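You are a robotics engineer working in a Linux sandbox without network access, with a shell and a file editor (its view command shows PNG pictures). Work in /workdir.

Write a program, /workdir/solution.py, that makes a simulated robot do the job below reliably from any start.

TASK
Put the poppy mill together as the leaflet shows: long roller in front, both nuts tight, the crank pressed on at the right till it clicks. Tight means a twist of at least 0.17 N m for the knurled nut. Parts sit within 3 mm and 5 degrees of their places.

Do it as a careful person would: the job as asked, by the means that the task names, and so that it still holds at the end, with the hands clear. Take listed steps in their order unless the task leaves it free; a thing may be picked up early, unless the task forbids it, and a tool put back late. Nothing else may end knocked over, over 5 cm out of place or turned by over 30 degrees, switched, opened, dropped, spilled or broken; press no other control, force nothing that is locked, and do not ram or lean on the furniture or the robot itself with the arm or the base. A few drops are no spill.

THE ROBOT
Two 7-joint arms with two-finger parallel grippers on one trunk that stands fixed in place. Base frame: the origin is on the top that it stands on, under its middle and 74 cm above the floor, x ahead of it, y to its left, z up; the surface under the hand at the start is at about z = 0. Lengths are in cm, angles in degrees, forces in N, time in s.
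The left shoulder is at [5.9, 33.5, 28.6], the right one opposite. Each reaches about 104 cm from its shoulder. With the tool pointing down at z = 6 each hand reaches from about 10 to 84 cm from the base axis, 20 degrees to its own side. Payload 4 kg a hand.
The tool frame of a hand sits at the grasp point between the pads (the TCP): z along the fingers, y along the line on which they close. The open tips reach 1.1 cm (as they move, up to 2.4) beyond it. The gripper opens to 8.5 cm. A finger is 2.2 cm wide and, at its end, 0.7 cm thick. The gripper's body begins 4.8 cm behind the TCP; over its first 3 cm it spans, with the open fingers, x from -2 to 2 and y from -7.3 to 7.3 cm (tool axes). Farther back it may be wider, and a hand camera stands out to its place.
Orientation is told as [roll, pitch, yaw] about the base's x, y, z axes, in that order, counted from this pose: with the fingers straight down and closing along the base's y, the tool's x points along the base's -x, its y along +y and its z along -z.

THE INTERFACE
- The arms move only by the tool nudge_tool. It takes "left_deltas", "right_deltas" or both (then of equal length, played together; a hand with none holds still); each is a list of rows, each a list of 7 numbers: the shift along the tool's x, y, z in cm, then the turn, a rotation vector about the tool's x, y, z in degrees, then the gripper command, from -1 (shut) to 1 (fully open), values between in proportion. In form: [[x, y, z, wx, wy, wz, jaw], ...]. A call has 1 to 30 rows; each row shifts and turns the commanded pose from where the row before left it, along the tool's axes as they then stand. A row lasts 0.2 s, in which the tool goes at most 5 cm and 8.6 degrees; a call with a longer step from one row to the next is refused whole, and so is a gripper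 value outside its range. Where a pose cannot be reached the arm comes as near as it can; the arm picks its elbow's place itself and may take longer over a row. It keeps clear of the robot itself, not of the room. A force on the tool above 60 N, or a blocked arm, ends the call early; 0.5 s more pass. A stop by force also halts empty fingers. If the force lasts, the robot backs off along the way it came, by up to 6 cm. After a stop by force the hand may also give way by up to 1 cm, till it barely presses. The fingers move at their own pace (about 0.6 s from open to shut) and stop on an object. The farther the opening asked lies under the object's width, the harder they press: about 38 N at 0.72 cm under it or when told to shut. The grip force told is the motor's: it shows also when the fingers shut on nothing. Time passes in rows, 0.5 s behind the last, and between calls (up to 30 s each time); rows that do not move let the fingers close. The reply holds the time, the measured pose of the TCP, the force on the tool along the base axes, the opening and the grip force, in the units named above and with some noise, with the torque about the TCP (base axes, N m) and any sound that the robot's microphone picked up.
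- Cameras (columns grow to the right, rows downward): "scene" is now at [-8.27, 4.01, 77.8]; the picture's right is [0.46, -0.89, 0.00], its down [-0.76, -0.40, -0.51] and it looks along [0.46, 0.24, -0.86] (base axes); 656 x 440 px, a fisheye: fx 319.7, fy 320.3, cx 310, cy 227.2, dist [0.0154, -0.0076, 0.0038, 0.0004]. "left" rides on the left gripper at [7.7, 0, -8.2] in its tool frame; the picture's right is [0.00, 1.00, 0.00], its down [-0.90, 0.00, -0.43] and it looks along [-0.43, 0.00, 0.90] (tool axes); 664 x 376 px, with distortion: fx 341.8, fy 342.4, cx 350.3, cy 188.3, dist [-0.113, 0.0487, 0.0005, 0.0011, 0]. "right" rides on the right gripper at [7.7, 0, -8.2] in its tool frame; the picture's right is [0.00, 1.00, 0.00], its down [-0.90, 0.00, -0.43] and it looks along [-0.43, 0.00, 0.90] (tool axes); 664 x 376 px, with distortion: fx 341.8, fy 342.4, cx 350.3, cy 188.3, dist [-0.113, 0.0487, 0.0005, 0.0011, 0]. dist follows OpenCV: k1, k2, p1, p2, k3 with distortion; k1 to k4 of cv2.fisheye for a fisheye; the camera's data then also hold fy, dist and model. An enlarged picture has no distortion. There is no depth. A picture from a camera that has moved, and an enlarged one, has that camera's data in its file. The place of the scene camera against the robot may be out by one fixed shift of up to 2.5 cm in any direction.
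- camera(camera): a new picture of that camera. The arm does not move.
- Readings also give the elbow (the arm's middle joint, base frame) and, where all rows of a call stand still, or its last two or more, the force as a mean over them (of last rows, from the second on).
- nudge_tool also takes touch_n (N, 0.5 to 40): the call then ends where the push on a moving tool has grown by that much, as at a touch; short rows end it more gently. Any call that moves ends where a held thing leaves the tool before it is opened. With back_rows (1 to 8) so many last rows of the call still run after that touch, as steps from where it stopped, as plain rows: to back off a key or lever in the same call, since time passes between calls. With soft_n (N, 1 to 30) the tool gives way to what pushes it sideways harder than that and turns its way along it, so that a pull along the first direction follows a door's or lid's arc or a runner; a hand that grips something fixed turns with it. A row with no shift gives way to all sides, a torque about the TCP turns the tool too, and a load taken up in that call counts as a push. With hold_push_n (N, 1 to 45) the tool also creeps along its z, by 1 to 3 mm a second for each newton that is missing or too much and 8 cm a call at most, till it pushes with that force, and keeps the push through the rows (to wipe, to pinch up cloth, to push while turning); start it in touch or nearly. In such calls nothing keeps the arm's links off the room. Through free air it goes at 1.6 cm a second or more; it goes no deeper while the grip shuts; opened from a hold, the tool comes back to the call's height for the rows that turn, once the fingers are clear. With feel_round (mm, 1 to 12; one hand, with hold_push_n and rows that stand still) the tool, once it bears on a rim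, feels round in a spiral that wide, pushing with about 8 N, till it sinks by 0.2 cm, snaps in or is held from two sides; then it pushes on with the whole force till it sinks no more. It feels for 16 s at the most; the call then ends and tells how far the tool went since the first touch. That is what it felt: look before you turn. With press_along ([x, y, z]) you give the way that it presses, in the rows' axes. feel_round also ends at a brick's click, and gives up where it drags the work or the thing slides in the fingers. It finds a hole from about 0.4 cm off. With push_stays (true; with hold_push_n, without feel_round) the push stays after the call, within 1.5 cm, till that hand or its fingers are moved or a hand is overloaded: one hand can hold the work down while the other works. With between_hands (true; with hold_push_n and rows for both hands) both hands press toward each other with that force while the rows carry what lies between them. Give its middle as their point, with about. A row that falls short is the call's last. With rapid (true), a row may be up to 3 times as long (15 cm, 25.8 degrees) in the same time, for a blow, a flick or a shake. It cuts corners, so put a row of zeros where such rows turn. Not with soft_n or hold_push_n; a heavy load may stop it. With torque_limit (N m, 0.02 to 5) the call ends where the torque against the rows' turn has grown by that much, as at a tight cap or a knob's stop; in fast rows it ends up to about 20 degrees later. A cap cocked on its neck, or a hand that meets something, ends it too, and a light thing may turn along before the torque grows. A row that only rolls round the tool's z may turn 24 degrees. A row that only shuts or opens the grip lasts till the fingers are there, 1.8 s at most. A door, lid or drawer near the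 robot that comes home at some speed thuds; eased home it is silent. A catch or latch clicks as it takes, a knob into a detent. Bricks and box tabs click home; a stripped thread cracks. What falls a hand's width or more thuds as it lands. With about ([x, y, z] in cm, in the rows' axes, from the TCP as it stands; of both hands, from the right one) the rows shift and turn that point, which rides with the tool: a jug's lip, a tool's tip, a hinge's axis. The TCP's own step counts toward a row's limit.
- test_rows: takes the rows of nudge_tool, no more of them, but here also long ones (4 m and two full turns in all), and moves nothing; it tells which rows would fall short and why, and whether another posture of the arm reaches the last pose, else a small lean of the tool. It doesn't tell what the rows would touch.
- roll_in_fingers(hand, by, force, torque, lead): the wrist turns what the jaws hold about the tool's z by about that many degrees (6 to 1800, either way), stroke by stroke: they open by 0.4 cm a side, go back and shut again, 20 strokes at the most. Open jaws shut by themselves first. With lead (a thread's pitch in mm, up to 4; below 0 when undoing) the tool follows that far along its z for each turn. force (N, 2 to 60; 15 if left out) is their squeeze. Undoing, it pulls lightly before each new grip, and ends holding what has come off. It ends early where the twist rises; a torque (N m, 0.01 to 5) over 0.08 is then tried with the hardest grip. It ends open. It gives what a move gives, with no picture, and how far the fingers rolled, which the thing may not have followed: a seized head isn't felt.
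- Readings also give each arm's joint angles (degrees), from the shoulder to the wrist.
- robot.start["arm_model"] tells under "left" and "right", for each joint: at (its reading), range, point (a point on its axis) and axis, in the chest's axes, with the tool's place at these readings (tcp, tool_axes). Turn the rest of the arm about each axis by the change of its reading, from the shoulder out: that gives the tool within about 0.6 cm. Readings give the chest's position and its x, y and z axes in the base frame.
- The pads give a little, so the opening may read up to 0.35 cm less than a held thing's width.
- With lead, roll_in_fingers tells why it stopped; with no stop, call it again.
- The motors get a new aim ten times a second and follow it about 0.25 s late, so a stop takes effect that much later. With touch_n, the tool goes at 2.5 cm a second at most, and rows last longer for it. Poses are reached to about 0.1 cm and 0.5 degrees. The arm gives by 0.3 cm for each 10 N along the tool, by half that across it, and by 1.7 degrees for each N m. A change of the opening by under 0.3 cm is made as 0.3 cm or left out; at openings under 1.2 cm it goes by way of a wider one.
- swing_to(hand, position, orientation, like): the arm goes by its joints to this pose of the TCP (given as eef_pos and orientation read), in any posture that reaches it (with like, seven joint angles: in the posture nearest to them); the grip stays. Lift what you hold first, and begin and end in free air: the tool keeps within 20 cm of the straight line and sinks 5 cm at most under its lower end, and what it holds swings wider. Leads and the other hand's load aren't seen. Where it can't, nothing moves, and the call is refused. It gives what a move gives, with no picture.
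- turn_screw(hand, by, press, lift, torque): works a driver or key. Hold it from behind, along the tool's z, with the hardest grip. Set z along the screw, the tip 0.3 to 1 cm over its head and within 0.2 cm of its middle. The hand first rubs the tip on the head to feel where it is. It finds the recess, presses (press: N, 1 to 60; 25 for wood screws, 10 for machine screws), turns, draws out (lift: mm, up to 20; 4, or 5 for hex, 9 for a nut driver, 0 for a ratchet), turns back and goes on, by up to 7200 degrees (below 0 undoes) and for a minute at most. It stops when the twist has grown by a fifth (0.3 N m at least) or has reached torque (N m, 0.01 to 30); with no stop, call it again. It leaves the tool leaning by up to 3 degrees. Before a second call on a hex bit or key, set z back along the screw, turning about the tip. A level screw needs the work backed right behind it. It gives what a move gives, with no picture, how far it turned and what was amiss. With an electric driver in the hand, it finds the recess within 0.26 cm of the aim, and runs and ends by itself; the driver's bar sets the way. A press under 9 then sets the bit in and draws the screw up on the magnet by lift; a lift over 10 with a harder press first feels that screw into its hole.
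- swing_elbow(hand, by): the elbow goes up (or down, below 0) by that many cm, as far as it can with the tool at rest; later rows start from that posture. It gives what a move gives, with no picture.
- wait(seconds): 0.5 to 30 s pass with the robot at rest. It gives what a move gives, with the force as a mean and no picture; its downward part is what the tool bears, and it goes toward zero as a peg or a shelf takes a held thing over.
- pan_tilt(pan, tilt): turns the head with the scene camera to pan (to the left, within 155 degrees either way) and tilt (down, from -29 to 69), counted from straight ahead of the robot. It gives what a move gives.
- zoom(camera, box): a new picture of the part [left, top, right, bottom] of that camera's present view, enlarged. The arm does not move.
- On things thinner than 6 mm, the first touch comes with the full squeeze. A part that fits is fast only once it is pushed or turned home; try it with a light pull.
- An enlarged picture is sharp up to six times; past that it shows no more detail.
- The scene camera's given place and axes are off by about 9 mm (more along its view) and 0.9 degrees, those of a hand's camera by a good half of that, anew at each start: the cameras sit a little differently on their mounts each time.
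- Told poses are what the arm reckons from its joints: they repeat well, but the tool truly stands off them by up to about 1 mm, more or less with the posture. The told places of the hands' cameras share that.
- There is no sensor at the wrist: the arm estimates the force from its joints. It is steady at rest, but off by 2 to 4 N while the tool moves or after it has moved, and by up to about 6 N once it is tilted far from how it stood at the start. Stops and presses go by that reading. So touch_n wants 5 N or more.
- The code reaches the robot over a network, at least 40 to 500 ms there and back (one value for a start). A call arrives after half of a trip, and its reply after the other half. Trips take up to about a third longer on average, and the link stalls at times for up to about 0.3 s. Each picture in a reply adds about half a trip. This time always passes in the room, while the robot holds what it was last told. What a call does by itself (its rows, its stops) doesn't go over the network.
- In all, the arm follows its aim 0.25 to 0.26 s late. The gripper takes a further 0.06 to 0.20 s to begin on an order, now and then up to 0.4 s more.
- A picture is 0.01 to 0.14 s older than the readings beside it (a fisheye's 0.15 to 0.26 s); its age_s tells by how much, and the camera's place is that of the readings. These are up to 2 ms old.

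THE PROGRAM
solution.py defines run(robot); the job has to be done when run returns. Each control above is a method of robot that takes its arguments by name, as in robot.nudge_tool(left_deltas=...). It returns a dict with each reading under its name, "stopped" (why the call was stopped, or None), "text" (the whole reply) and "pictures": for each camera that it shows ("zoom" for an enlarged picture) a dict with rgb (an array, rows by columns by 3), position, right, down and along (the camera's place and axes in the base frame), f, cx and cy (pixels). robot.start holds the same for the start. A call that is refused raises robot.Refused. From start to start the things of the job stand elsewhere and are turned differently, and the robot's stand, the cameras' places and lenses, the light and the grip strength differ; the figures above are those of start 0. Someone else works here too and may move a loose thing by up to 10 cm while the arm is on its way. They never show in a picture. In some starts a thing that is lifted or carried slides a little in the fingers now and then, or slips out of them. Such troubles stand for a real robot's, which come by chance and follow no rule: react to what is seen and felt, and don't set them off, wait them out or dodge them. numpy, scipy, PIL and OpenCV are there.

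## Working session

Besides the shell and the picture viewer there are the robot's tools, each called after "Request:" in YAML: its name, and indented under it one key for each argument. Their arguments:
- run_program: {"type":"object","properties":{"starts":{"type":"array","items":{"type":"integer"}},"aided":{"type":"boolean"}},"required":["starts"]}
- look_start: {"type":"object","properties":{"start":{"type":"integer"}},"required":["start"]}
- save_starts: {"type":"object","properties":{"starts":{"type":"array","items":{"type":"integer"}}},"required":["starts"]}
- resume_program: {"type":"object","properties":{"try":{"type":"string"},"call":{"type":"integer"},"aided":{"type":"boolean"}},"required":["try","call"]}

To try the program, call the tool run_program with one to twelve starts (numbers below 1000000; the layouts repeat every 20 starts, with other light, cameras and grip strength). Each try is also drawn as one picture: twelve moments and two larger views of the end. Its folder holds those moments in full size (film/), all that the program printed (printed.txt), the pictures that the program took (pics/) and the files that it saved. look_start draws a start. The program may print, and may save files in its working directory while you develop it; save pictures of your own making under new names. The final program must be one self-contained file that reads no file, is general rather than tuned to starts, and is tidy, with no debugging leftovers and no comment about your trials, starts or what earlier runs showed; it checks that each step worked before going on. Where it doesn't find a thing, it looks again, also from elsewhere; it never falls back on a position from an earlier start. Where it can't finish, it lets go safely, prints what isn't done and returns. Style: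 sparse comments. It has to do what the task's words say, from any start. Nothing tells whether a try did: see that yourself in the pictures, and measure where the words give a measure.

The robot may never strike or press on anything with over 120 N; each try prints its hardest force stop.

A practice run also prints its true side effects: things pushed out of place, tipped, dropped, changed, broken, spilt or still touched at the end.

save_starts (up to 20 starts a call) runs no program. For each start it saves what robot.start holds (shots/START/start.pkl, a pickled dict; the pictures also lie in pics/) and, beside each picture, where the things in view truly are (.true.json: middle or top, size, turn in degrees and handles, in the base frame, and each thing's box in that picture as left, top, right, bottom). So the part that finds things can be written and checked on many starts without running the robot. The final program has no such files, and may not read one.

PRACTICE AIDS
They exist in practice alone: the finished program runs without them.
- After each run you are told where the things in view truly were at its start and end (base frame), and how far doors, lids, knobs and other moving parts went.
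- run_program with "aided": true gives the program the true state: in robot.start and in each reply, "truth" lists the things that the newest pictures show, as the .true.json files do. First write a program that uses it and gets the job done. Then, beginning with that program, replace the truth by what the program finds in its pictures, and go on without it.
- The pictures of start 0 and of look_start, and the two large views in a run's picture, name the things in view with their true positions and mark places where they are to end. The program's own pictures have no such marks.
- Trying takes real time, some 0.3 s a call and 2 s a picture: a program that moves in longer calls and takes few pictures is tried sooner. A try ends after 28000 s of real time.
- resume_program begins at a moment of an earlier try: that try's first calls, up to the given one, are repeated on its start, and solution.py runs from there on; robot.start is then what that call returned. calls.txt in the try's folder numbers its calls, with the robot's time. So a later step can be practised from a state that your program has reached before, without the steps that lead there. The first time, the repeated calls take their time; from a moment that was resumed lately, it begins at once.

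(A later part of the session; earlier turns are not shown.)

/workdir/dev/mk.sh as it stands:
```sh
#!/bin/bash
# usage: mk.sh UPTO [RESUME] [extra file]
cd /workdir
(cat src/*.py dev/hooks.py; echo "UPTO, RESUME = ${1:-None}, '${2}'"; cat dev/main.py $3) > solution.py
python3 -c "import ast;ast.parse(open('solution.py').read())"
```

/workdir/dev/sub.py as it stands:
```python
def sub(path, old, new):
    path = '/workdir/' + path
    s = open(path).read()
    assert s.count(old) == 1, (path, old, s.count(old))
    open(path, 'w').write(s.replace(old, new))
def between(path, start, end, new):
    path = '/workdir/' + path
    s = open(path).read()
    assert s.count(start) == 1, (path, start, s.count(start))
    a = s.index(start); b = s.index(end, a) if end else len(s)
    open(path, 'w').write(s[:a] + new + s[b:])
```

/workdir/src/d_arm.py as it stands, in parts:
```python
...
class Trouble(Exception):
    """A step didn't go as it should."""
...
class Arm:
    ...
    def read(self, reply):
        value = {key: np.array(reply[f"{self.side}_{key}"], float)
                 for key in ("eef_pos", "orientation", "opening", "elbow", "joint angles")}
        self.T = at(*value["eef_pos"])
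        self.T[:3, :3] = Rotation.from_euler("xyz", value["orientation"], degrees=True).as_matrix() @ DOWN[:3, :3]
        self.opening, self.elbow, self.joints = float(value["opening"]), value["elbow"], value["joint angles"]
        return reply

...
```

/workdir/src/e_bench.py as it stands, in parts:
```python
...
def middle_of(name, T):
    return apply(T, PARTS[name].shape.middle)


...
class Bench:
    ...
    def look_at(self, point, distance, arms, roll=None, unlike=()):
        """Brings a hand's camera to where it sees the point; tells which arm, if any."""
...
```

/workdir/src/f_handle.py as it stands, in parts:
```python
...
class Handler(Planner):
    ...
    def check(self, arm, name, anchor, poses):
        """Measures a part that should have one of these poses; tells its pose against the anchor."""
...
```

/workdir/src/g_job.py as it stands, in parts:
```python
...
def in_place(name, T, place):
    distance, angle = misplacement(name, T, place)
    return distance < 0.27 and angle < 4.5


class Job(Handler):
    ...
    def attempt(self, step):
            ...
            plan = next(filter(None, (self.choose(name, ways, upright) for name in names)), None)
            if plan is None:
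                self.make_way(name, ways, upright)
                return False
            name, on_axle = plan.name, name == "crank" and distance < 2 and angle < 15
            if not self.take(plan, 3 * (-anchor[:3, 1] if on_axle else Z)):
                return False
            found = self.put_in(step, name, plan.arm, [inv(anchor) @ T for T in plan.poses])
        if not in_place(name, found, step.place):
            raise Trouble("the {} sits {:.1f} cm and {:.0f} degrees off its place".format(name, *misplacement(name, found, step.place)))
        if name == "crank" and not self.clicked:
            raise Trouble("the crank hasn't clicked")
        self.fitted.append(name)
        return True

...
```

```bash
cd /workdir; cat runs/027_start206/say.txt | cut -c1-200 | sed -n 4,70p; ls runs/027_start206
```

```text
right_joint angles: [31.3, 20.0, 5.4, 111.7, -2.4, 48.5, -107.1]
right_elbow: [18.6, -26.01, 68.1]
right joints allow a turn about the tool's z of: [140.0, -360.0]
chest position: [0.01, 0.0, 28.59]
chest axes: [[1.0, 0.0, 0.0], [0.0, 1.0, 0.0], [0.0, 0.0, 1.0]]
head pan, tilt: [-0.1, 62.0]
[262 801s] ==== STEP crank
[262 801s] choose crank right w 2.2 open 4.4 pick [ 46.44 -45.     2.77] tilt 1 roll 289 play 21 put [ 37.75 -19.18  11.22] tilt 0 roll 114 play 28 0.5s
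[266 807s]   travel right True [ 46.35 -45.11  10.76] err [-0.01  0.04  0.08 -0.09 -0.1   0.29] elbow off 5 [-3, 31, 21] 0.1s
[267 807s]   match inspect crank [0.71 1.  ]
[267 807s]   inspect crank [ 45.44 -46.24   1.02  35.8  104.37 105.79] moved [0.19 0.4 ]
[270 812s]   feel short 0.01 err [ 0.05 -0.09 -0.01  0.31 -0.13  0.04] F [-0.5, 0.9, 0.7]
[271 814s]   jaws 0.0 2.19 F [-0.7, 0.9, 0.8]
[275 823s]   travel right True [ 37.75 -22.03  11.22] err [-0.05 -0.06  0.06  0.1  -0.   -0.16] elbow off 12 [-14, 29, -45] 0.1s
[276 823s]   match sight crank [0.6  0.83]
[276 823s]   sight hold [-0.08 -0.01  0.05] [ 0.52 -1.46 -0.1 ]
[276 823s]   match <lambda> body [0.93 0.04]
[276 823s]   anchor [ 0.11  0.02 -0.03  0.    0.01  0.06]
[279 831s]   feel short 0.34 err [-0.34 -0.01 -0.05  0.02 -0.07  0.  ] F [0.6, -4.5, -3.0]
[281 837s]    > nudge_tool  snap
[282 839s] PRINT PRESS True 19 [ 1. -0.  0.] went 0.19
[283 841s]   jaws 2.8899999999999997 2.88 F [0.7, 0.3, 0.0]
[286 848s]   match <lambda> body [0.86 0.28]
[286 848s]   anchor [ 0.09  0.01 -0.04  0.01  0.01  0.06]
[286 848s]   match check crank [0.4  0.41]
[286 848s]   match check crank [0.42 0.36]
[286 848s]   match check crank [0.43 0.37]
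[286 848s]   match check crank [0.47 0.35]
[286 848s]   match check crank [0.52 0.31]
[286 848s]   match check crank [0.46 0.31]
[286 848s]   match check crank [0.83 0.21]
[286 848s]   match check crank [0.79 0.33]
[286 848s]   match check crank [0.86 0.22]
[286 848s] CHECK crank [ -1.89  -7.35   9.6   69.04  76.96 -69.68]
[286 848s] PRINT crank: the crank sits 0.0 cm and 5 degrees off its place
[286 848s] choose crank right w 2.2 open 4.4 pick [ 37.91 -19.73  11.01] tilt 20 roll 69 play 33 put [ 37.75 -19.61  11.17] tilt 15 roll 76 play 25 0.3s
[288 850s]   travel right True [ 38.64 -22.38  18.52] err [ 0.03 -0.02  0.04 -0.08  0.42 -0.17] elbow off 16 [-44, 30, -62] 0.0s
[289 850s]   match inspect crank [0.45 0.73]
[289 850s] PRINT crank: the crank isn't where it was
[289 850s] FIND AGAIN
[291 854s]   travel right True [ 32.88 -59.87  41.05] err [ 0.23 -0.02 -0.04 -0.2  -0.2  -0.5 ] elbow off 8 [-86, 15, -56] 0.0s
[292 858s]   straighten right [-85.5  15.1 -55.6  76.5  12.7  94.5  93.3] [-45.4   8.9  -0.9  77.7   0.1  93.3 105.9]
[299 858s]   find scene crank 0.0 None
[301 864s]   travel right True [ 33.34 -18.87  18.42] err [ 0.08 -0.1   0.13  0.5   0.1  -0.3 ] elbow off 5 [-4, 13, -36] 0.0s
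[306 873s]   travel right True [ 41.21 -22.2   18.42] err [ 0.    0.03  0.01  0.2  -0.1   0.1 ] elbow off 1 [14, 17, -3] 0.2s
[309 876s]   travel right True [ 37.46 -29.93  15.91] err [-0.04 -0.1   0.03  0.   -0.1   0.  ] elbow off 1 [-8, 16, 7] 0.0s
[310 876s]   looks 3 at [ 37.5  -20.02   1.27]
[310 876s]   cand crank False [71.41  0.43  0.91] [ 38.14 -17.43   9.62  66.81  78.19 -67.73] 1.8s
[310 876s]   cand crank False [-82.83   0.19   0.76] [  43.85  -18.89    0.03    0.     -0.   -106.41] 1.8s
[310 876s]   cand crank False [-114.15    0.17    0.82] [  44.34  -16.98    1.03   -2.1   125.19 -127.4 ] 1.8s
[310 876s]   cand crank True [312.51   0.73   0.99] [ 37.8  -17.33   9.62  69.23  69.49 -69.42] 47.8s
[310 876s]   cand crank True [52.16  0.48  0.56] [ 37.79 -19.24   9.11 -52.16  52.25  78.01] 47.8s
[310 876s]   cand crank True [40.69  0.42  0.65] [ 37.83 -19.06   9.33 -59.29  57.95  76.6 ] 47.8s
[310 876s] ==== STEP hopper
[310 876s] choose hopper left w 7.8 open 8.5 pick [53.63 12.96  7.56] tilt 0 roll 83 play 40 put [ 39.62 -10.03  19.1 ] tilt 0 roll 128 play 46 0.5s
[312 909s]   travel right True [ 32.88 -59.87  41.05] err [-0.12  0.03 -0.03  0.4  -0.   -0.46] elbow off 2 [-25, 9, 25] 0.0s
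[314 915s]   travel left True [53.63 12.96 15.56] err [ 0.14  0.   -0.09 -0.2  -0.    0.  ] elbow off 1 [26, 36, 6] 0.1s
[315 915s]   match inspect hopper [0.89 1.  ]
[315 915s]   inspect hopper [53.71 12.98 -0.04  0.06  0.17 74.14] moved [0.08 0.23]
[318 919s]   feel short -0.01 err [ 0.08  0.01  0.01 -0.24  0.1  -0.06] F [0.0, 0.6, 1.0]
[319 921s]   jaws 0.0 7.77 F [0.5, 0.8, 0.6]
[324 928s]   travel left True [ 39.62 -10.03  23.6 ] err [ 0.03  0.05 -0.03 -0.   -0.3  -0.26] elbow off 4 [45, 36, -13] 0.1s
[325 928s]   match sight hopper [0.78 0.98]
[325 928s]   sight hold [-0.1  -0.03  0.04] [ 0.26 -0.26  0.09]
[325 928s]   match <lambda> body [0.81 0.13]
[325 928s]   anchor [ 0.07  0.04 -0.02 -0.    0.01  0.02]
[328 933s]   feel short 0.1 err [ 0.01 -0.   -0.1   0.16 -0.15 -0.15] F [1.0, 0.7, 2.6]
calls.txt
film
film.png
log.txt
o267_crank.jpg
o276_body.jpg
o276_crank.jpg
o286_body.jpg
o286_crank.jpg
o289_crank.jpg
o310_seek0.jpg
o310_seek1.jpg
o315_hopper.jpg
o325_body.jpg
o325_hopper.jpg
o331_body.jpg
o331_hopper.jpg
o336_cover.jpg
o346_cover.jpg
o346_hopper.jpg
o352_cover.jpg
o352_hopper.jpg
pics
printed.txt
say.txt
solution.py
start.pkl
state262.pkl
state286.pkl
state289.pkl
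state310.pkl
state331.pkl
state354.pkl
views.pkl
```

```bash
cd /workdir; cat src/a_geom.py src/b_parts.py
```

```text
"""Puts the poppy mill together. Lengths are in cm, angles in degrees, poses are 4 x 4 matrices."""
import collections
import contextlib
import functools
import itertools
import re

import cv2
import numpy as np
from scipy.spatial import ConvexHull, cKDTree
from scipy.spatial.transform import Rotation


# ---------------------------------------------------------------- poses

def pose(shift=(0, 0, 0), turn=(0, 0, 0)):
    T = np.eye(4)
    T[:3, :3] = cv2.Rodrigues(np.radians(np.asarray(turn, float)))[0]
    T[:3, 3] = shift
    return T


def at(x=0.0, y=0.0, z=0.0):
    return pose((x, y, z))


def rot_x(angle):
    return pose(turn=(angle, 0, 0))


def rot_y(angle):
    return pose(turn=(0, angle, 0))


def rot_z(angle):
    return pose(turn=(0, 0, angle))


def inv(T):
    out = np.eye(4)
    out[:3, :3] = T[:3, :3].T
    out[:3, 3] = -T[:3, :3].T @ T[:3, 3]
    return out


def apply(T, points):
    return np.asarray(points, float) @ T[:3, :3].T + T[:3, 3]


def shifted(T, by):
    out = T.copy()
    out[:3, 3] += by
    return out


def turn_of(T):
    return Rotation.from_matrix(T[:3, :3]).as_rotvec(degrees=True)


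def apart(A, B):
    return np.linalg.norm(A[:3, 3] - B[:3, 3]), np.linalg.norm(turn_of(inv(A) @ B))


def unit(v):
    return v / np.maximum(np.linalg.norm(v, axis=-1, keepdims=True), 1e-9)


# ---------------------------------------------------------------- meshes

def rect(x0, x1, y0, y1, z):
    return [(x0, y0, z), (x1, y0, z), (x1, y1, z), (x0, y1, z)]


def loft(rings, colour, place=np.eye(4)):
    return apply(place, np.array(rings, float)), colour


def box(xs, ys, zs, colour):
    return loft([rect(*sorted(xs), *sorted(ys), z) for z in sorted(zs)], colour)


def trunk(profile, colour):
    return loft([rect(-x, x, -y, y, z) for x, y, z in profile], colour)


def lathe(profile, colour, place=np.eye(4), n=24):
    a = np.arange(n) * 2 * np.pi / n
    grow = 2 / (1 + np.cos(np.pi / n))
    return loft([np.c_[grow * r * np.cos(a), grow * r * np.sin(a), np.full(n, z)] for r, z in profile], colour, place)


def prism(outline, ys, colour):
    """An outline in x and z, counterclockwise, drawn out along y."""
    return loft([[(x, y, z) for x, z in outline] for y in sorted(ys, reverse=True)], colour)


class Shape:
    def __init__(self, solids):
        verts, faces, colours, base = [], [], [], 0
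        for rings, colour in solids:
            k, n = rings.shape[:2]
            ids = base + np.arange(k * n).reshape(k, n)
            new = [ids[0, ::-1], ids[-1]]
            new += [np.array([ids[i, j], ids[i, (j + 1) % n], ids[i + 1, (j + 1) % n], ids[i + 1, j]])
                    for i in range(k - 1) for j in range(n)]
            verts.append(rings.reshape(-1, 3))
            faces += new
            colours += [colour] * len(new)
            base += k * n
        self.verts = V = np.vstack(verts)
        self.colours = np.array(colours)
        self.tris = np.array([(f[0], f[i], f[i + 1]) for f in faces for i in range(1, len(f) - 1)])
        self.owner = np.repeat(np.arange(len(faces)), [len(f) - 2 for f in faces])
        span = np.cross(V[self.tris[:, 1]] - V[self.tris[:, 0]], V[self.tris[:, 2]] - V[self.tris[:, 0]])
        total = np.zeros((len(faces), 3))
        np.add.at(total, self.owner, span)
        self.normals = unit(total)
        self.offsets = np.sum(self.normals * V[[f[0] for f in faces]], 1)
        self.areas = np.sum(span * self.normals[self.owner], 1) / 2
        sides = {(f[i - 1], f[i]): k for k, f in enumerate(faces) for i in range(len(f))}
        self.edges = np.array([(a, b, k, sides[b, a]) for (a, b), k in sides.items() if a < b])
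        self.sharp = np.sum(self.normals[self.edges[:, 2]] * self.normals[self.edges[:, 3]], 1) < 0.8
        self.middle = (V.min(0) + V.max(0)) / 2
        self.radius = np.linalg.norm(V - self.middle, axis=1).max()
        self.skins = {}

    def outline(self, eye, step):
        """Evenly spread spots on the edges that face the eye: vertex, vertex, share."""
        front = self.normals @ eye > self.offsets
        a, b, left, right = self.edges.T
        seen = (front[left] != front[right]) | (self.sharp & front[left])
        a, b = a[seen], b[seen]
        length = np.linalg.norm(self.verts[b] - self.verts[a], axis=1)
        ends = np.cumsum(length)
        spots = np.arange(step / 2, ends[-1], step)
        k = np.searchsorted(ends, spots)
        return a[k], b[k], 1 - (ends[k] - spots) / length[k]

    def hides(self, eye, points, slack=0.06):
        out = np.zeros(len(points), bool)
        rays = points - eye
        reach = np.linalg.norm(rays, axis=1)
        near = np.linalg.norm(np.cross(rays, self.middle - eye), axis=1) < self.radius * reach
        front = (self.normals @ eye > self.offsets)[self.owner]
        if not near.any() or not front.any():
            return out
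        rays = (rays[near] * (1 - slack / reach[near])[:, None]).astype(np.float32)
        a, b, c = (self.verts[self.tris[front, i]] - eye for i in range(3))
        sign = np.sign(self.areas[front])
        face = self.owner[front]
        hit = rays @ self.normals[face].T.astype(np.float32) < self.offsets[face] - self.normals[face] @ eye
        for p, q in ((a, b), (b, c), (c, a)):
            hit &= rays @ (np.cross(p, q) * sign[:, None]).T.astype(np.float32) < 0
        out[near] = hit @ sign > 0.5
        return out

    def skin(self, step):
        """Points spread over the surface, and the face of each."""
        if step not in self.skins:
            ends = np.cumsum(np.abs(self.areas))
            k = np.searchsorted(ends, np.arange(step ** 2 / 2, ends[-1], step ** 2))
            k = k[self.areas[k] > 0]
            w = np.arange(len(k))[:, None] * [0.7548777, 0.5698403] % 1
            w = np.where(w.sum(1, keepdims=True) > 1, 1 - w, w)
            a, b, c = (self.verts[self.tris[k, i]] for i in range(3))
            self.skins[step] = a + (b - a) * w[:, :1] + (c - a) * w[:, 1:], self.owner[k]
        return self.skins[step]

    def corners(self):
        return self.verts[ConvexHull(self.verts).vertices]

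    def cloud(self):
        step = max(0.5, self.radius / 20)
        ends = self.verts[self.edges[self.sharp, :2]]
        rims = [np.linspace(a, b, int(np.linalg.norm(b - a) / (0.6 * step)) + 1, endpoint=False) for a, b in ends]
        return np.vstack([self.skin(step)[0], self.verts] + rims)


# ---------------------------------------------------------------- the mill and its parts
# The body's frame lies on the table under its middle: x to its back, y to its left.

FLOOR, WALL_TOP, SLOT_X, AXLE_Z, STUD_Y, STUD_TOP, LEDGE_Z = 1.15, 12.17, 1.86, 9.57, 5.7, 14.05, 11.53
KEEPER_LEG, KEEPER_TOP, HOPPER_TOP, COVER_LIP, AXLE_END, CRANK_SEAT = 2.04, 3.2, 8.45, 0.79, 9.0, 7.35
KEEPER_Z, NUT_Z, SCUTTLE_X, PITCH, TIGHT = 10.18, 13.38, -0.38, 0.1, 0.27
ALONG_Y = rot_x(-90)
Z = np.array([0.0, 0.0, 1.0])


def slotted_wall(half, foot, top, slot_x, slot_z, ys):
    outline = [(-half, foot), (half, foot), (half, top)]
    for x in (slot_x, -slot_x):
        outline += [(x + 0.65, top), (x + 0.45, top - 0.2), (x + 0.45, slot_z),
                    (x - 0.45, slot_z), (x - 0.45, top - 0.2), (x - 0.65, top)]
    return prism(outline + [(-half, top)], ys, "wood")


def body_solids():
    solids = [box((-6.8, 6.8), (-7, 7), (0, FLOOR), "wood"), box((5.6, 6.8), (-4, 4), (FLOOR, 6.5), "wood")]
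    for y in (1, -1):
        solids += [slotted_wall(6.8, FLOOR, WALL_TOP, SLOT_X, AXLE_Z - 0.4, (4 * y, 7 * y)),
                   lathe([(0.3, WALL_TOP), (0.3, STUD_TOP - 0.1), (0.2, STUD_TOP)], "steel", at(y=STUD_Y * y), 12),
                   box((-1.15, 1.15), (7 * y, 9.16 * y), (0, 0.27), "steel")]
        for x in (1, -1):
            solids += [box((4.46 * x, 6.8 * x), (2.84 * y, 4 * y), (10.38, LEDGE_Z), "steel"),
                       box((6.16 * x, 6.8 * x), (2.84 * y, 4 * y), (LEDGE_Z, 12.42), "steel")]
    return solids


def roller_solids(end):
    return [lathe([(1.65, -3.9), (1.8, -3.75), (1.8, 3.75), (1.65, 3.9)], "stone", ALONG_Y, 36),
            lathe([(0.4, 3.9), (0.4, 6.1), (0.3, 6.2)], "steel", ALONG_Y, 12),
            lathe([(0.3, -end), (0.4, 0.1 - end), (0.4, -3.9)], "steel", ALONG_Y, 12)]


def keeper_solids():
    legs = [prism([(x - 0.27, 0), (x + 0.27, 0), (x + 0.39, 0.16), (x + 0.39, KEEPER_LEG), (x - 0.39, KEEPER_LEG),
                   (x - 0.39, 0.16)], (-1.19, 1.19), "black") for x in (SLOT_X, -SLOT_X)]
    return legs + [box((-3.38, 3.38), (-1.19, 1.19), (KEEPER_LEG, KEEPER_TOP), "black"),
                   lathe([(0.35, KEEPER_LEG - 0.001), (0.35, KEEPER_TOP + 0.001)], "black", n=16)]


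def tip_reach(opening):
    return np.sqrt(5.715 ** 2 - (opening / 2 - 0.59) ** 2) - 3.19


def pinches(spot, across, width, depths, cost=0.0):
    """Grips that close along one line, from all round it: tool pose in the part's frame, width, cost."""
    across = np.array(across, float)
    first = np.cross(across, [1, 0, 0] if abs(across[2]) > 0.9 else [0, 0, 1])
    out = []
    for sign, angle, (rank, depth) in itertools.product((1, -1), range(0, 360, 15), enumerate(depths)):
        z = apply(pose(turn=across * angle), unit(first))
        G = np.eye(4)
        G[:3, :3] = np.c_[np.cross(sign * across, z), sign * across, z]
        G[:3, 3] = spot + z * (depth - tip_reach(width))
        out.append((G, width, cost + 0.6 * rank))
    return out


def round_pinches(spot, width, depths, step, cost=0.0):
    return [grip for a in np.radians(np.arange(0, 180, step))
            for grip in pinches(spot, (np.cos(a), np.sin(a), 0), width, depths, cost)]


Grips = collections.namedtuple("Grips", "poses widths costs family")


class Kind:
    """turns: how many turns about z look alike. lies: the ways it can lie on the table, the usual ones first.
    tipped: slants at which it may be let go, to drop into its usual lie."""

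    def __init__(self, solids, colour, turns=1, lies=(np.eye(4),), usual=1, tipped=(), grips=(), perch=None):
        self.shape, self.colour, self.turns, self.usual, self.pinches = Shape(solids), colour, turns, usual, grips
        self.lies, self.tipped = [self.set_down(T) for T in lies], [self.set_down(T) for T in tipped]
        self.alike = [rot_z(360 * k / turns) for k in range(turns)]
        self.on_table = self.lies[:usual] + self.tipped + self.lies[usual:]
        if perch:
            self.lies = [at(z=perch)] + self.lies
            self.alike = [rot_y(angle) @ T for angle in range(0, 360, 15) for T in self.alike]

    def set_down(self, T):
        return shifted(T, -apply(T, self.shape.middle) * [1, 1, 0] - Z * apply(T, self.shape.verts)[:, 2].min())

    def is_tipped(self, T):
        return any(np.allclose(T[2], slant[2]) for slant in self.tipped)

    def grips(self):
        """The pinches that leave room for the hand: poses, widths, costs, and a number shared by those that are alike."""
        roomy = [(G, width, cost) for G, width, cost in self.pinches
                 if box_gap(apply(inv(G), self.shape.cloud), hand_boxes(min(width + 0.5, 8.5))) > 0.05]
        poses, widths, costs = (np.array(column) for column in zip(*roomy))
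        marks = np.sin((np.array(self.alike)[:, None] @ poses).reshape(-1, len(poses), 16) @ np.sqrt(np.arange(2, 18))).sum(0)
        return Grips(poses, widths, costs, np.unique(marks.round(6), return_inverse=True)[1])

    def slants(self):
        """Tilts about its middle, some 30 degrees apart, for a part that has fallen on something."""
        heights = np.linspace(1, -1, 150)
        turns, ups = 2.39996 * np.arange(150), []
        for up in np.c_[np.sqrt(1 - heights ** 2)[:, None] * np.c_[np.cos(turns), np.sin(turns)], heights]:
            if all(other @ S[:3, :3] @ up < 0.87 for other in ups for S in self.alike):
                ups.append(up)
        return [pose(turn=Rotation.align_vectors(Z, up)[0].as_rotvec(degrees=True)) @ at(*-self.shape.middle) for up in ups]


UP, OVER, SIDE, END = np.eye(4), rot_x(180), rot_x(90), rot_y(90)
ROLLER_GRIPS = [(ALONG_Y @ G, width, cost) for G, width, cost in round_pinches((0, 0, 0), 3.6, (0.9, 0.6), 15)]
KINDS = {
    "body": Kind(body_solids(), "wood"),
    "leaflet": Kind([prism([(-9.65, 0), (-9.3, 0), (4.2, 26.35), (3.85, 26.5)], (-21, 21), "paper"),
                     box((-9.2, 9.65), (-21, 21), (0, 0.3), "paper")], "paper"),
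    "rest": Kind([box((-6.2, 6.2), (-5.6, 5.6), (0, 0.45), "wood")]
                 + [slotted_wall(6.2, 0.45, 3.15, 3.6, 2.38, (4.2 * y, 5.6 * y)) for y in (1, -1)], "wood", 2),
    "scuttle": Kind(
        [trunk([(5.94, 3.78, 0), (5.94, 3.78, 4.9), (5.52, 3.41, 4.9), (5.52, 3.41, 0.42)], "walnut"),
         lathe([(0.56, 0), (0.56, 0.76), (0.95, 1.14), (0.95, 2.08), (0.77, 2.21)], "brass",
               at(-5.94, 0, 2.77) @ rot_y(-90), 16)],
        "walnut", 1, (UP, SIDE, rot_x(-90), OVER, END),
        grips=pinches((-5.77, 0, 4.4), (1, 0, 0), 0.45, (0.45,)) + pinches((0, 0, 3.2), (0, 1, 0), 7.7, (0.9,), 0.5)
        + pinches((5.77, 0, 3.7), (1, 0, 0), 0.45, (0.8,), 1)
        + [g for y in (1, -1) for g in pinches((-0.5, 3.62 * y, 3.7), (0, 1, 0), 0.45, (0.8,), 1)
           + pinches((0, 3.5 * y, 2.45), (0, 0, 1), 4.9, (1.2,), 1)]),
    "long roller": Kind(roller_solids(AXLE_END), "stone", 1, grips=ROLLER_GRIPS, perch=2.78),
    "short roller": Kind(roller_solids(6.2), "stone", 2, grips=ROLLER_GRIPS, perch=2.78),
    "keeper": Kind(keeper_solids(), "black", 2, (UP, rot_y(60.5), SIDE, END, OVER),
                   grips=pinches((0, 0, 2.7), (0, 1, 0), 2.4, (0.5, 0.3))
                   + pinches((0, 0, 2.7), (1, 0, 0), 6.8, (0.5, 0.3), 1.5) + pinches((0, 0, 0.8), (1, 0, 0), 4.5, (0.5,), 1.5)
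                   + [g for x in (1, -1) for z in (1.1, 2.4) for g in pinches((SLOT_X * x, 0, z), (0, 1, 0), 2.4, (0.6,), 1.5)]),
    "nut": Kind([lathe([(0.32, 0.6), (0.32, 0), (0.8, 0), (0.8, 0.4), (1.24, 0.4), (1.24, 1.55), (0.32, 1.55), (0.32, 0.9)],
                       "brass")],
                "brass", 24, (UP, SIDE, OVER),
                grips=round_pinches((0, 0, 1), 2.45, (0.7, 0.45), 15)
                + [g for z in (0.6, 1.25) for g in round_pinches((0, 0, z), 2.45, (0.45,), 15, 1)]),
    "crank": Kind(
        [lathe([(0.42, 1.5), (0.42, 0), (1.08, 0), (1.08, 2.05), (0.93, 2.19)], "red"),
         box((0.89, 7.56), (-0.76, 0.76), (0.02, 0.54), "red"),
         lathe([(0.58, 0.54), (0.99, 1.51), (0.99, 5.53), (0.68, 5.79)], "wood", at(6.69))],
        "red", 1, (rot_x(89), rot_x(-89), UP), 3,
        grips=pinches((0, 0, 1.8), (1, 0, 0), 2.2, (0.85, 0.6)) + pinches((0, 0, 1.3), (1, 0, 0), 2.2, (0.6,))
        + pinches((0, 0, 1.3), (0, 1, 0), 2.2, (0.9, 0.6)) + pinches((0, 0, 1.8), (0, 1, 0), 2.2, (0.85,), 0.3)
        + pinches((3.5, 0, 0.28), (0, 0, 1), 0.52, (0.6, 0.3), 1)),
    "hopper": Kind(
        [trunk([(5.94, 3.88, 0), (5.94, 3.88, 0.38)], "steel"),
         trunk([(1.56, 3.88, 0.38), (5.59, 3.88, 7.28), (5.59, 3.88, HOPPER_TOP), (5.29, 3.58, HOPPER_TOP),
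                (5.29, 3.58, 7.25), (1.27, 3.56, 0.4)], "steel")],
        "steel", 2, (UP, rot_y(87.6), SIDE, OVER),
        grips=pinches((0, 0, 7.2), (0, 1, 0), 7.8, (1.1,))
        + [g for y in (1, -1) for g in pinches((0, 3.73 * y, 7.2), (0, 1, 0), 0.3, (0.9,), 1)]
        + [g for x, z in ((0, 1.8), (3, 6.5), (-3, 6.5)) for g in pinches((x, 0, z), (0, 1, 0), 7.8, (1.1,), 1)]
        + [g for x in (1, -1) for y in (1, -1) for g in pinches((4.6 * x, 2.5 * y, 0.19), (0, 0, 1), 0.38, (0.8,), 1.5)]),
    "cover": Kind(
        [trunk([(5.15, 3.45, 0), (5.15, 3.45, COVER_LIP)], "wood"), trunk([(5.8, 4.1, COVER_LIP), (5.8, 4.1, 1.23)], "wood"),
         lathe([(0.81, 1.23), (1.09, 1.94), (1.09, 3.15), (0.8, 3.47)], "wood")],
        "wood", 2, (UP, rot_x(146), rot_y(156)), tipped=(rot_x(35), rot_y(28)),
        grips=round_pinches((0, 0, 2.55), 2.2, (1.0, 0.7), 15) + pinches((0, 0, 0.3), (0, 1, 0), 6.9, (0.35,), 2)
        + [g for x, y in ((0, 2.8), (0, -2.8), (4.4, 0), (-4.4, 0)) for g in pinches((x, y, 0.61), (0, 0, 1), 1.23, (0.7,), 2)]),
}
AXLE_STUB = Shape([lathe([(0.3, -AXLE_END), (0.4, 0.1 - AXLE_END), (0.4, -6.6)], "steel", ALONG_Y, 12)])
PARTS = {name: KINDS[name.rstrip(" 12")] for name in (
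    "body", "leaflet", "scuttle", "crank", "long roller", "short roller", "rest", "cover", "hopper", "nut 1", "nut 2",
    "keeper 1", "keeper 2")}


# ---------------------------------------------------------------- the robot's shape

UPPER_ARM, FOREARM, WRIST = 42.08, 31.43, 30.95
POST = [lathe([(4.7, 0), (4.7, 4.6)], "black"), box((-3.5, 3.5), (-3.5, 3.5), (4.6, 9), "black"),
        box((-9, 7.6), (-2.9, 2.9), (9, 10.9), "black"),
        loft([rect(-2.8, 1.2, -2, 2, 10.9), rect(-12, -8, -2, 2, 45)], "black")]
UPPER_ARM_SHAPE = Shape([lathe([(7, 0), (6.5, UPPER_ARM + 5)], "paper", n=12)])
FOREARM_SHAPE = Shape([lathe([(6, 0), (5, FOREARM + 4)], "paper", n=12)])


def column(x, y):
    return [lathe([(5.2, 0), (5.2, 20), (6.5, 24), (6.5, 35)], "paper", at(x, y)),
            box((x - 7.5, x), (y - 3.8, y + 3.8), (0, 14), "paper")]


def pad_shapes(opening):
    """The pads, and a sleeve over the part of them that the knuckles may hide."""
    tip, y = tip_reach(opening), opening / 2
    outline = [(-1.1, tip - 3.74), (1.1, tip - 3.74), (1.1, tip - 0.44), (0.97, tip - 0.13), (0.66, tip),
               (-0.66, tip), (-0.97, tip - 0.13), (-1.1, tip - 0.44)]
    pads = [prism(outline, (s * (y + a), s * (y + b)), "black") for s in (1, -1) for a, b in ((0, 0.153), (0.153, 0.667))]
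    sleeves = [box((-1.3, 1.05), (s * (y - 0.1), s * (y + 0.8)), (tip - 4, tip - 2.5), "black") for s in (1, -1)]
    return Shape(pads), Shape(sleeves)


def hand_boxes(opening):
    """Rows of x, y and z limits in the tool's frame, for the half with y above 0; the finger comes first."""
    tip, y = tip_reach(opening), opening / 2
    return np.array([
        (-0.8, 0.8, y, y + 0.7, tip - 0.3, tip), (-1.1, 1.1, y, y + 0.7, tip - 3.75, tip - 0.25),
        (-0.75, 0.75, y + 0.7, y + 1.35, tip - 3.4, tip - 0.6), (-1.4, 1.4, y + 0.2, y + 1.5, tip - 5.2, tip - 3.3),
        (-1.4, 1.4, y + 1.5, y + 3.2, tip - 5.4, tip - 3.8), (-2, 2, 0.3, max(y + 3.2, 5.3), -6, tip - 5.2),
        (-2, 2, 0, 7.3, -8.5, -4.8), (-3.8, 3.8, 0, 3.8, -22, -8.5), (-6.1, -3.7, 0, 1.9, -11.6, -7.4),
        (3.7, 9.8, 0, 1.5, -12.5, -7.6), (3.7, 8.2, 0, 4.7, -16.6, -13.4), (-4.5, 4.5, 0, 4.5, -34, -22)])


@functools.lru_cache(64)
def hand_shape(opening, boxes=None):
    return Shape([box(b[0:2], s * b[2:4], b[4:6], "black") for b in hand_boxes(opening)[:boxes] for s in (1, -1)])
```

```bash
cd /workdir; cat src/c_vision.py
```

```text
# ---------------------------------------------------------------- pictures

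# Brightness, redness and blueness against the table's, as logarithms: least and most.
COLOURS = {
    "table": ((-0.9, 0.6), (-0.12, 0.14), (-0.08, 0.07)),
    "wood": ((-0.9, 0.7), (0.42, 0.78), (-0.5, -0.17)),
    "walnut": ((-1.9, 0.1), (0.37, 0.85), (-0.43, -0.03)),
    "brass": ((-1.2, 0.6), (0.15, 0.8), (-1.3, -0.42)),
    "black": ((-1.8, -0.05), (0.11, 0.47), (-0.12, 0.1)),
    "red": ((-1.3, 0.3), (0.8, 1.7), (-0.18, 0.05)),
    "stone": ((-0.7, 0.7), (0.27, 0.54), (-0.2, 0.03)),
    "paper": ((-0.3, 1.0), (0.23, 0.5), (-0.2, 0.03)),
    "steel": ((-1.5, 0.9), (0.0, 0.55), (-0.24, 0.05)),
    "glare": ((0.55, 2.0), (0.15, 0.6), (-1.3, 0.03)),
}
SHINY = ("brass", "steel")
ON_TABLE = (1, 1, 0.05, 0.01, 0.01, 8)
Match = collections.namedtuple("Match", "score share spots")


class Guess:
    """A pose, and by how much it may be off along and about its parent's axes."""

    def __init__(self, T, spread):
        self.T, self.prior, self.spread = T.copy(), T.copy(), np.array(spread, float)

    def offset(self):
        return np.r_[self.T[:3, 3] - self.prior[:3, 3], turn_of(self.T @ inv(self.prior))]

    def move(self, step):
        self.T = pose(self.T[:3, 3] + step[:3], step[3:]) @ at(*-self.T[:3, 3]) @ self.T


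class Camera:
    def __init__(self, name, spread):
        self.name, self.fix, self.table = name, Guess(np.eye(4), spread), None


def told_pose(picture):
    T = at(*picture["position"])
    T[:3, :3] = Rotation.from_matrix(np.array([picture[k] for k in ("right", "down", "along")]).T).as_matrix()
    return T


def lookup(image, uv):
    uv = np.ascontiguousarray(uv, np.float32)
    return cv2.remap(image, uv, None, cv2.INTER_LINEAR, borderMode=cv2.BORDER_REPLICATE).astype(np.float32)


class View:
    def __init__(self, picture, camera, tool=None):
        self.rgb, self.camera, self.tool, self.told = picture["rgb"], camera, tool, told_pose(picture)
        self.f, self.centre = picture["f"], np.array([picture["cx"], picture["cy"]])
        self.values, self.maps = (self.rgb.astype(np.uint16) + 12) * 200, {}
        sparse = np.log(self.values[::5, ::5]).reshape(-1, 3)
        green = (sparse[:, 1] > sparse[:, 0] + 0.14) & (sparse[:, 2] > sparse[:, 0] + 0.05)
        if green.mean() > 0.2 or camera.table is None:
            camera.table = np.median(sparse[green] if green.any() else sparse, axis=0)
        self.table = camera.table

    @property
    def T(self):
        return self.told @ self.camera.fix.T

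    def pixels(self, q):
        return q[..., :2] / np.maximum(q[..., 2:], 0.1) * self.f + self.centre

    def project(self, points):
        return self.pixels(apply(inv(self.T), points))

    def holds(self, uv):
        return np.all((uv > 4) & (uv < np.array(self.rgb.shape[1::-1]) - 5), axis=-1)

    def smooth(self, sigma):
        if ("smooth", sigma) not in self.maps:
            self.maps["smooth", sigma] = cv2.GaussianBlur(self.values, (0, 0), sigma)
        return self.maps["smooth", sigma]

    def noise(self):
        rows = self.smooth(0.75)[::3].astype(np.float32)
        return np.median(np.linalg.norm(rows[:, 2::3] - rows[:, :-2:3], axis=2)) / 2.2

    def logs(self):
        return (np.log(plane) - level for plane, level in zip(cv2.split(self.smooth(1.2)), self.table))

    def chance(self, colour):
        """How well each pixel goes with a colour, from 0 to 255."""
        if colour not in self.maps:
            r, g, b = self.logs()
            off = sum((np.maximum(np.maximum(low - t, t - high), 0) / soft) ** 2
                      for t, (low, high), soft in zip(((r + g + b) / 3, r - g, b - g), COLOURS[colour], (0.2, 0.05, 0.04)))
            self.maps[colour] = (255.5 * np.exp(-off / 2)).astype(np.uint8)
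            if colour in SHINY:
                self.maps[colour] = np.maximum(self.maps[colour], self.chance("glare") // 5 * 4)
        return self.maps[colour]

    def grain(self, sigma):
        """Cosine and sine of twice the edges' normal, spread out by sigma pixels."""
        if "grain" not in self.maps:
            xx = yy = xy = 0
            for plane in self.logs():
                x, y = (cv2.Sobel(plane, cv2.CV_32F, *d, scale=1 / 8) for d in ((1, 0), (0, 1)))
                xx, yy, xy = xx + x * x, yy + y * y, xy + x * y
            self.maps["grain"] = np.dstack([xx - yy, 2 * xy]) / (xx + yy + 0.03 ** 2)[..., None]
        spread = cv2.GaussianBlur(self.maps["grain"], (0, 0), sigma)
        spread /= np.maximum(np.hypot(spread[..., 0], spread[..., 1]), min(1, 1.5 / sigma))[..., None]
        return spread

    def sees(self, points, others):
        eye = self.T[:3, 3]
        seen = self.holds(self.project(points))
        for shape, T in others:
            if seen.any():
                seen[seen] = ~shape.hides(apply(inv(T), eye), apply(inv(T), points[seen]))
        return seen

    def edge_spots(self, shape, T, others, step):
        """Spots on the part's edges that are in sight and the edges' ways there, in its own frame."""
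        a, b, share = shape.outline(apply(inv(T), self.T[:3, 3]), step)
        span = shape.verts[b] - shape.verts[a]
        spots = shape.verts[a] + span * share[:, None]
        seen = self.sees(apply(T, spots), [(shape, T)] + others)
        return spots[seen], unit(span[seen])

    def skin_spots(self, shape, T, others, step):
        spots, faces = shape.skin(step)
        seen = self.sees(apply(T, spots), [(shape, T)] + others)
        rays = unit(apply(inv(T), self.T[:3, 3]) - spots[seen])
        weight = np.maximum(np.sum(rays * shape.normals[faces[seen]], 1), 1e-3)
        return spots[seen], shape.colours[faces[seen]], weight

    def normals(self, M, spots, ways):
        q = apply(M, spots)
        uv = self.pixels(q)
        along = unit(self.pixels(apply(M, spots + 0.01 * ways)) - uv)
        return q, uv, along[:, ::-1] * [1, -1]

    def edges_near(self, uv, normal, sigma):
        """How far along each normal the picture's edges lie, and how strong they are."""
        step = max(0.5, sigma / 4)
        offsets = np.arange(-np.ceil(3 * sigma / step) - 2, np.ceil(3 * sigma / step) + 3) * step
        blur = max(0.75, round(sigma / 2.5) / 2)
        lines = uv[:, None] + offsets[:, None] * normal[:, None]
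        along = normal[:, None, ::-1] * [2, -2]
        profile = sum(lookup(self.smooth(blur), lines + k * along) for k in (-1, 0, 1))
        profile /= profile.mean(1, keepdims=True)
        slope = np.linalg.norm(profile[:, 2:] - profile[:, :-2], axis=2) / (2 * step) * max(1, blur)
        left, mid, right = slope[:, :-2], slope[:, 1:-1], slope[:, 2:]
        peak = (mid > left) & (mid >= right)
        where = offsets[2:-2] + step * peak * 0.5 * (left - right) / np.minimum(left - 2 * mid + right, -1e-9)
        return where, peak * mid


def adjust(terms, free, widths):
    """Moves the free guesses till the models' edges lie on the pictures'.
    A term is a view, a shape, its guess, whether the hand holds it, and what may hide it."""
    slot = {id(guess): np.arange(6 * k, 6 * k + 6) for k, guess in enumerate(free)}
    firm = np.concatenate([guess.spread ** -2.0 for guess in free])
    for width in widths:
        spots = [view.edge_spots(shape, (view.tool if held else np.eye(4)) @ guess.T, others, shape.radius / 25)
                 for view, shape, guess, held, others in terms]
        for _ in range(3):
            H, g = np.diag(firm), -firm * np.concatenate([guess.offset() for guess in free])
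            for (view, _, guess, held, _), (P, ways) in zip(terms, spots):
                if len(P) < 8:
                    continue
                parent = inv(view.T) @ (view.tool if held else np.eye(4))
                q, uv, normal = view.normals(parent @ guess.T, P, ways)
                sigma = max(1.2, width * view.f / np.median(q[:, 2]))
                where, slope = view.edges_near(uv, normal, sigma)
                pull = slope ** 2.5 / (slope ** 2 + 0.05 ** 2) * np.exp(-0.5 * (where / sigma) ** 2)
                total = pull.sum(1)
                miss = (pull * where).sum(1) / (total + 1e-9)
                weight = total / (total + 0.1) / (2 * sigma) ** 2
                G = np.c_[normal, -np.sum(normal * q[:, :2], 1) / q[:, 2]] * view.f / q[:, 2:]
                Gp = G @ parent[:3, :3]
                blocks = [(guess, np.c_[Gp, np.radians(np.cross(P @ guess.T[:3, :3].T, Gp))]),
                          (view.camera.fix, -np.c_[G, np.radians(np.cross(q, G))])]
                blocks = [(slot[id(owner)], J) for owner, J in blocks if id(owner) in slot]
                k, J = np.concatenate([b[0] for b in blocks]), np.hstack([b[1] for b in blocks])
                H[np.ix_(k, k)] += J.T @ (J * weight[:, None])
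                g[k] += J.T @ (weight * miss)
            step = 1.4 * np.linalg.solve(H, g)
            for guess in free:
                guess.move(step[slot[id(guess)]])


def match(view, shape, T, others):
    """How well the picture shows the shape there, from 0 to 1, and how much of it is in sight."""
    P, ways = view.edge_spots(shape, T, others, shape.radius / 25)
    spots, colours, weight = view.skin_spots(shape, T, others, shape.radius / 12)
    if len(P) < 12 or len(spots) < 6:
        return Match(0.0, 0.0, 0)
    q, uv, normal = view.normals(inv(view.T) @ T, P, ways)
    sigma = max(1.2, 0.006 * shape.radius * view.f / np.median(q[:, 2]))
    where, slope = view.edges_near(uv, normal, sigma)
    faint = np.hypot(0.015, 2 * view.noise / lookup(view.smooth(3), uv[:, None]).mean(2))
    rarity = np.sum(normal @ np.linalg.inv(normal.T @ normal / len(P) + 0.03 * np.eye(2)) * normal, 1)
    edges = np.average(np.max(slope ** 2 / (slope ** 2 + faint ** 2) * np.exp(-0.5 * (where / sigma) ** 2), 1), weights=rarity)
    uv = view.project(apply(T, spots))[None]
    tint = sum(np.sum((weight * lookup(view.chance(c), uv)[0])[colours == c]) for c in set(colours)) / weight.sum() / 255
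    whole = len(shape.outline(apply(inv(T), view.T[:3, 3]), shape.radius / 25)[0])
    bare = max(len(view.edge_spots(shape, T, [], shape.radius / 25)[0]), 0.4 * whole)
    return Match(float(edges * tint), len(P) / bare, len(P))


def cover_mask(view, others):
    mask = np.zeros(view.rgb.shape[:2], np.uint8)
    for shape, T in others:
        q = apply(inv(view.T) @ T, shape.verts)
        for tri in view.pixels(q)[shape.tris[(q[shape.tris, 2] > 1).all(1)]]:
            cv2.fillConvexPoly(mask, np.round(tri).astype(np.int32), 1)
    return cv2.dilate(mask, np.ones((5, 5), np.uint8)) > 0


def search(view, kind, lies, area, others, most=7, turn=10):
    """Likely poses of a part that lies on the table; area tells for points whether it may be there."""
    shape, C = kind.shape, view.T
    step = np.clip(shape.radius / 10, 0.35, 1.5)
    grid = np.stack(np.meshgrid(np.arange(-10, 100, step), np.arange(-75, 75, step), [0.0]), -1).reshape(-1, 3)
    grid = grid[area(grid)]
    middle = grid + [0, 0, apply(lies[0], shape.middle)[2]]
    uv = view.project(middle)
    inside = view.holds(uv)
    if not inside.any():
        return []
    grid, uv = grid[inside], uv[inside].astype(int)
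    distance = np.median(apply(inv(C), middle[inside])[:, 2])
    scale, free = view.f / distance, ~cover_mask(view, others)
    tints = {c: view.chance(c) * free for c in set(shape.colours)}
    if "steel" in tints:
        tints["steel"] = np.minimum(tints["steel"], 255 - view.chance("table"))
    side = int(shape.radius * scale) | 1
    grid = grid[cv2.blur(tints[kind.colour], (side, side))[uv[:, 1], uv[:, 0]] > 18]
    grain = view.grain(0.6 * step * scale)
    grain[~free] = 0
    for tint in tints.values():
        tint[~free] = 75
    tiles = np.floor(grid[:, :2] / (distance / 4)) @ [1, 1000]
    found = []
    for tile in np.unique(tiles):
        spots = grid[tiles == tile]
        centre = spots[np.argmin(np.linalg.norm(spots - spots.mean(0), axis=1))]
        moves = ((spots - centre) @ C[:3, :3])[:, None].astype(np.float32)
        for lie in lies:
            turns = kind.turns if abs(lie[2, 2]) > 0.99 else 1
            for yaw in np.arange(0, 360 / turns, turn if turns < 10 else 360):
                T = at(*centre) @ rot_z(yaw) @ lie
                P, ways = view.edge_spots(shape, T, [], shape.radius / 6)
                S, colours, weight = view.skin_spots(shape, T, [], shape.radius / 6)
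                if len(P) < 8 or len(S) < 4:
                    continue
                q, _, normal = view.normals(inv(C) @ T, P, ways)
                double = np.c_[normal[:, 0] ** 2 - normal[:, 1] ** 2, 2 * normal[:, 0] * normal[:, 1]]
                score = lookup(grain, view.pixels(q + moves)).reshape(len(spots), -1) @ double.ravel() / len(P)
                for c in set(colours):
                    mine = colours == c
                    q = apply(inv(C) @ T, S[mine])
                    score += 0.6 / 255 * lookup(tints[c], view.pixels(q + moves)) @ weight[mine] / weight.sum()
                for _ in range(2):
                    k = np.argmax(score)
                    found.append((score[k], shifted(T, spots[k] - centre)))
                    score[np.linalg.norm(spots - spots[k], axis=1) < shape.radius] = -1
    best = []
    for score, T in sorted(found, key=lambda f: -f[0])[:200]:
        if len(best) < most and all(d > 3 * step or a > 25 for d, a in (apart(T, other) for other in best)):
            best.append(T)
    return best


def settle(looks, shape, T, spread, wide=1.0):
    """Fits a shape to some views, each with what hides things in it: weight of evidence, score, share seen, pose."""
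    guess = Guess(T, spread)
    widths = np.clip(shape.radius / 10, 0.35, 1.5) * np.array([0.9 * wide, 0.5 * wide, 0.3, 0.15])
    adjust([(view, shape, guess, False, others) for view, others in looks], [guess], widths)
    score, share, spots = np.array([match(view, shape, guess.T, others) for view, others in looks]).T
    return (score - 0.33) @ spots, score @ share / (share.sum() + 1e-9), share.mean(), guess.T


def find(view, kind, lies, area, others, spread=ON_TABLE):
    """The best match of a part on the table: score, pose."""
    fits = [settle([(view, others)], kind.shape, T, spread) for T in search(view, kind, lies, area, others)]
    return max([(score * min(1, share / 0.6), T) for _, score, share, T in fits], key=lambda f: f[0], default=(0.0, None))


def mosaic(raw, zooms, f=800.0, size=(1640, 1180), centre=(820, 640)):
    """One picture without distortion from the fisheye's and its enlarged parts."""
    lens = np.array([[raw["f"], 0, raw["cx"]], [0, raw["fy"], raw["cy"]], [0, 0, 1]])
    flat = np.array([[f, 0, centre[0]], [0, f, centre[1]], [0, 0, 1]])
    rgb = cv2.fisheye.undistortImage(raw["rgb"], lens, np.array(raw["dist"]), Knew=flat, new_size=size)
    for zoom in zooms:
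        k = f / zoom["f"]
        warp = np.array([[k, 0, centre[0] - k * zoom["cx"]], [0, k, centre[1] - k * zoom["cy"]]])
        cv2.warpAffine(zoom["rgb"], warp, size, rgb, cv2.INTER_LINEAR, cv2.BORDER_TRANSPARENT)
    return {**raw, "rgb": rgb, "f": f, "cx": centre[0], "cy": centre[1]}
```

```bash
cd /workdir; cat > /tmp/e.py <<'EOF'
exec(open('/workdir/dev/sub.py').read())
sub('src/g_job.py', '''        if not in_place(name, found, step.place):
            raise Trouble("the {} sits''', '''        if not in_place(name, found, step.place) and (arm := self.look_at(middle_of(name, self.places[name]), 22, self.arms)):
            found = self.check(arm, name, step.anchor, [self.places[name]])
        if not in_place(name, found, step.place):
            raise Trouble("the {} sits''')
EOF
python3 /tmp/e.py; dev/mk.sh None
```

```text
(no output)
```

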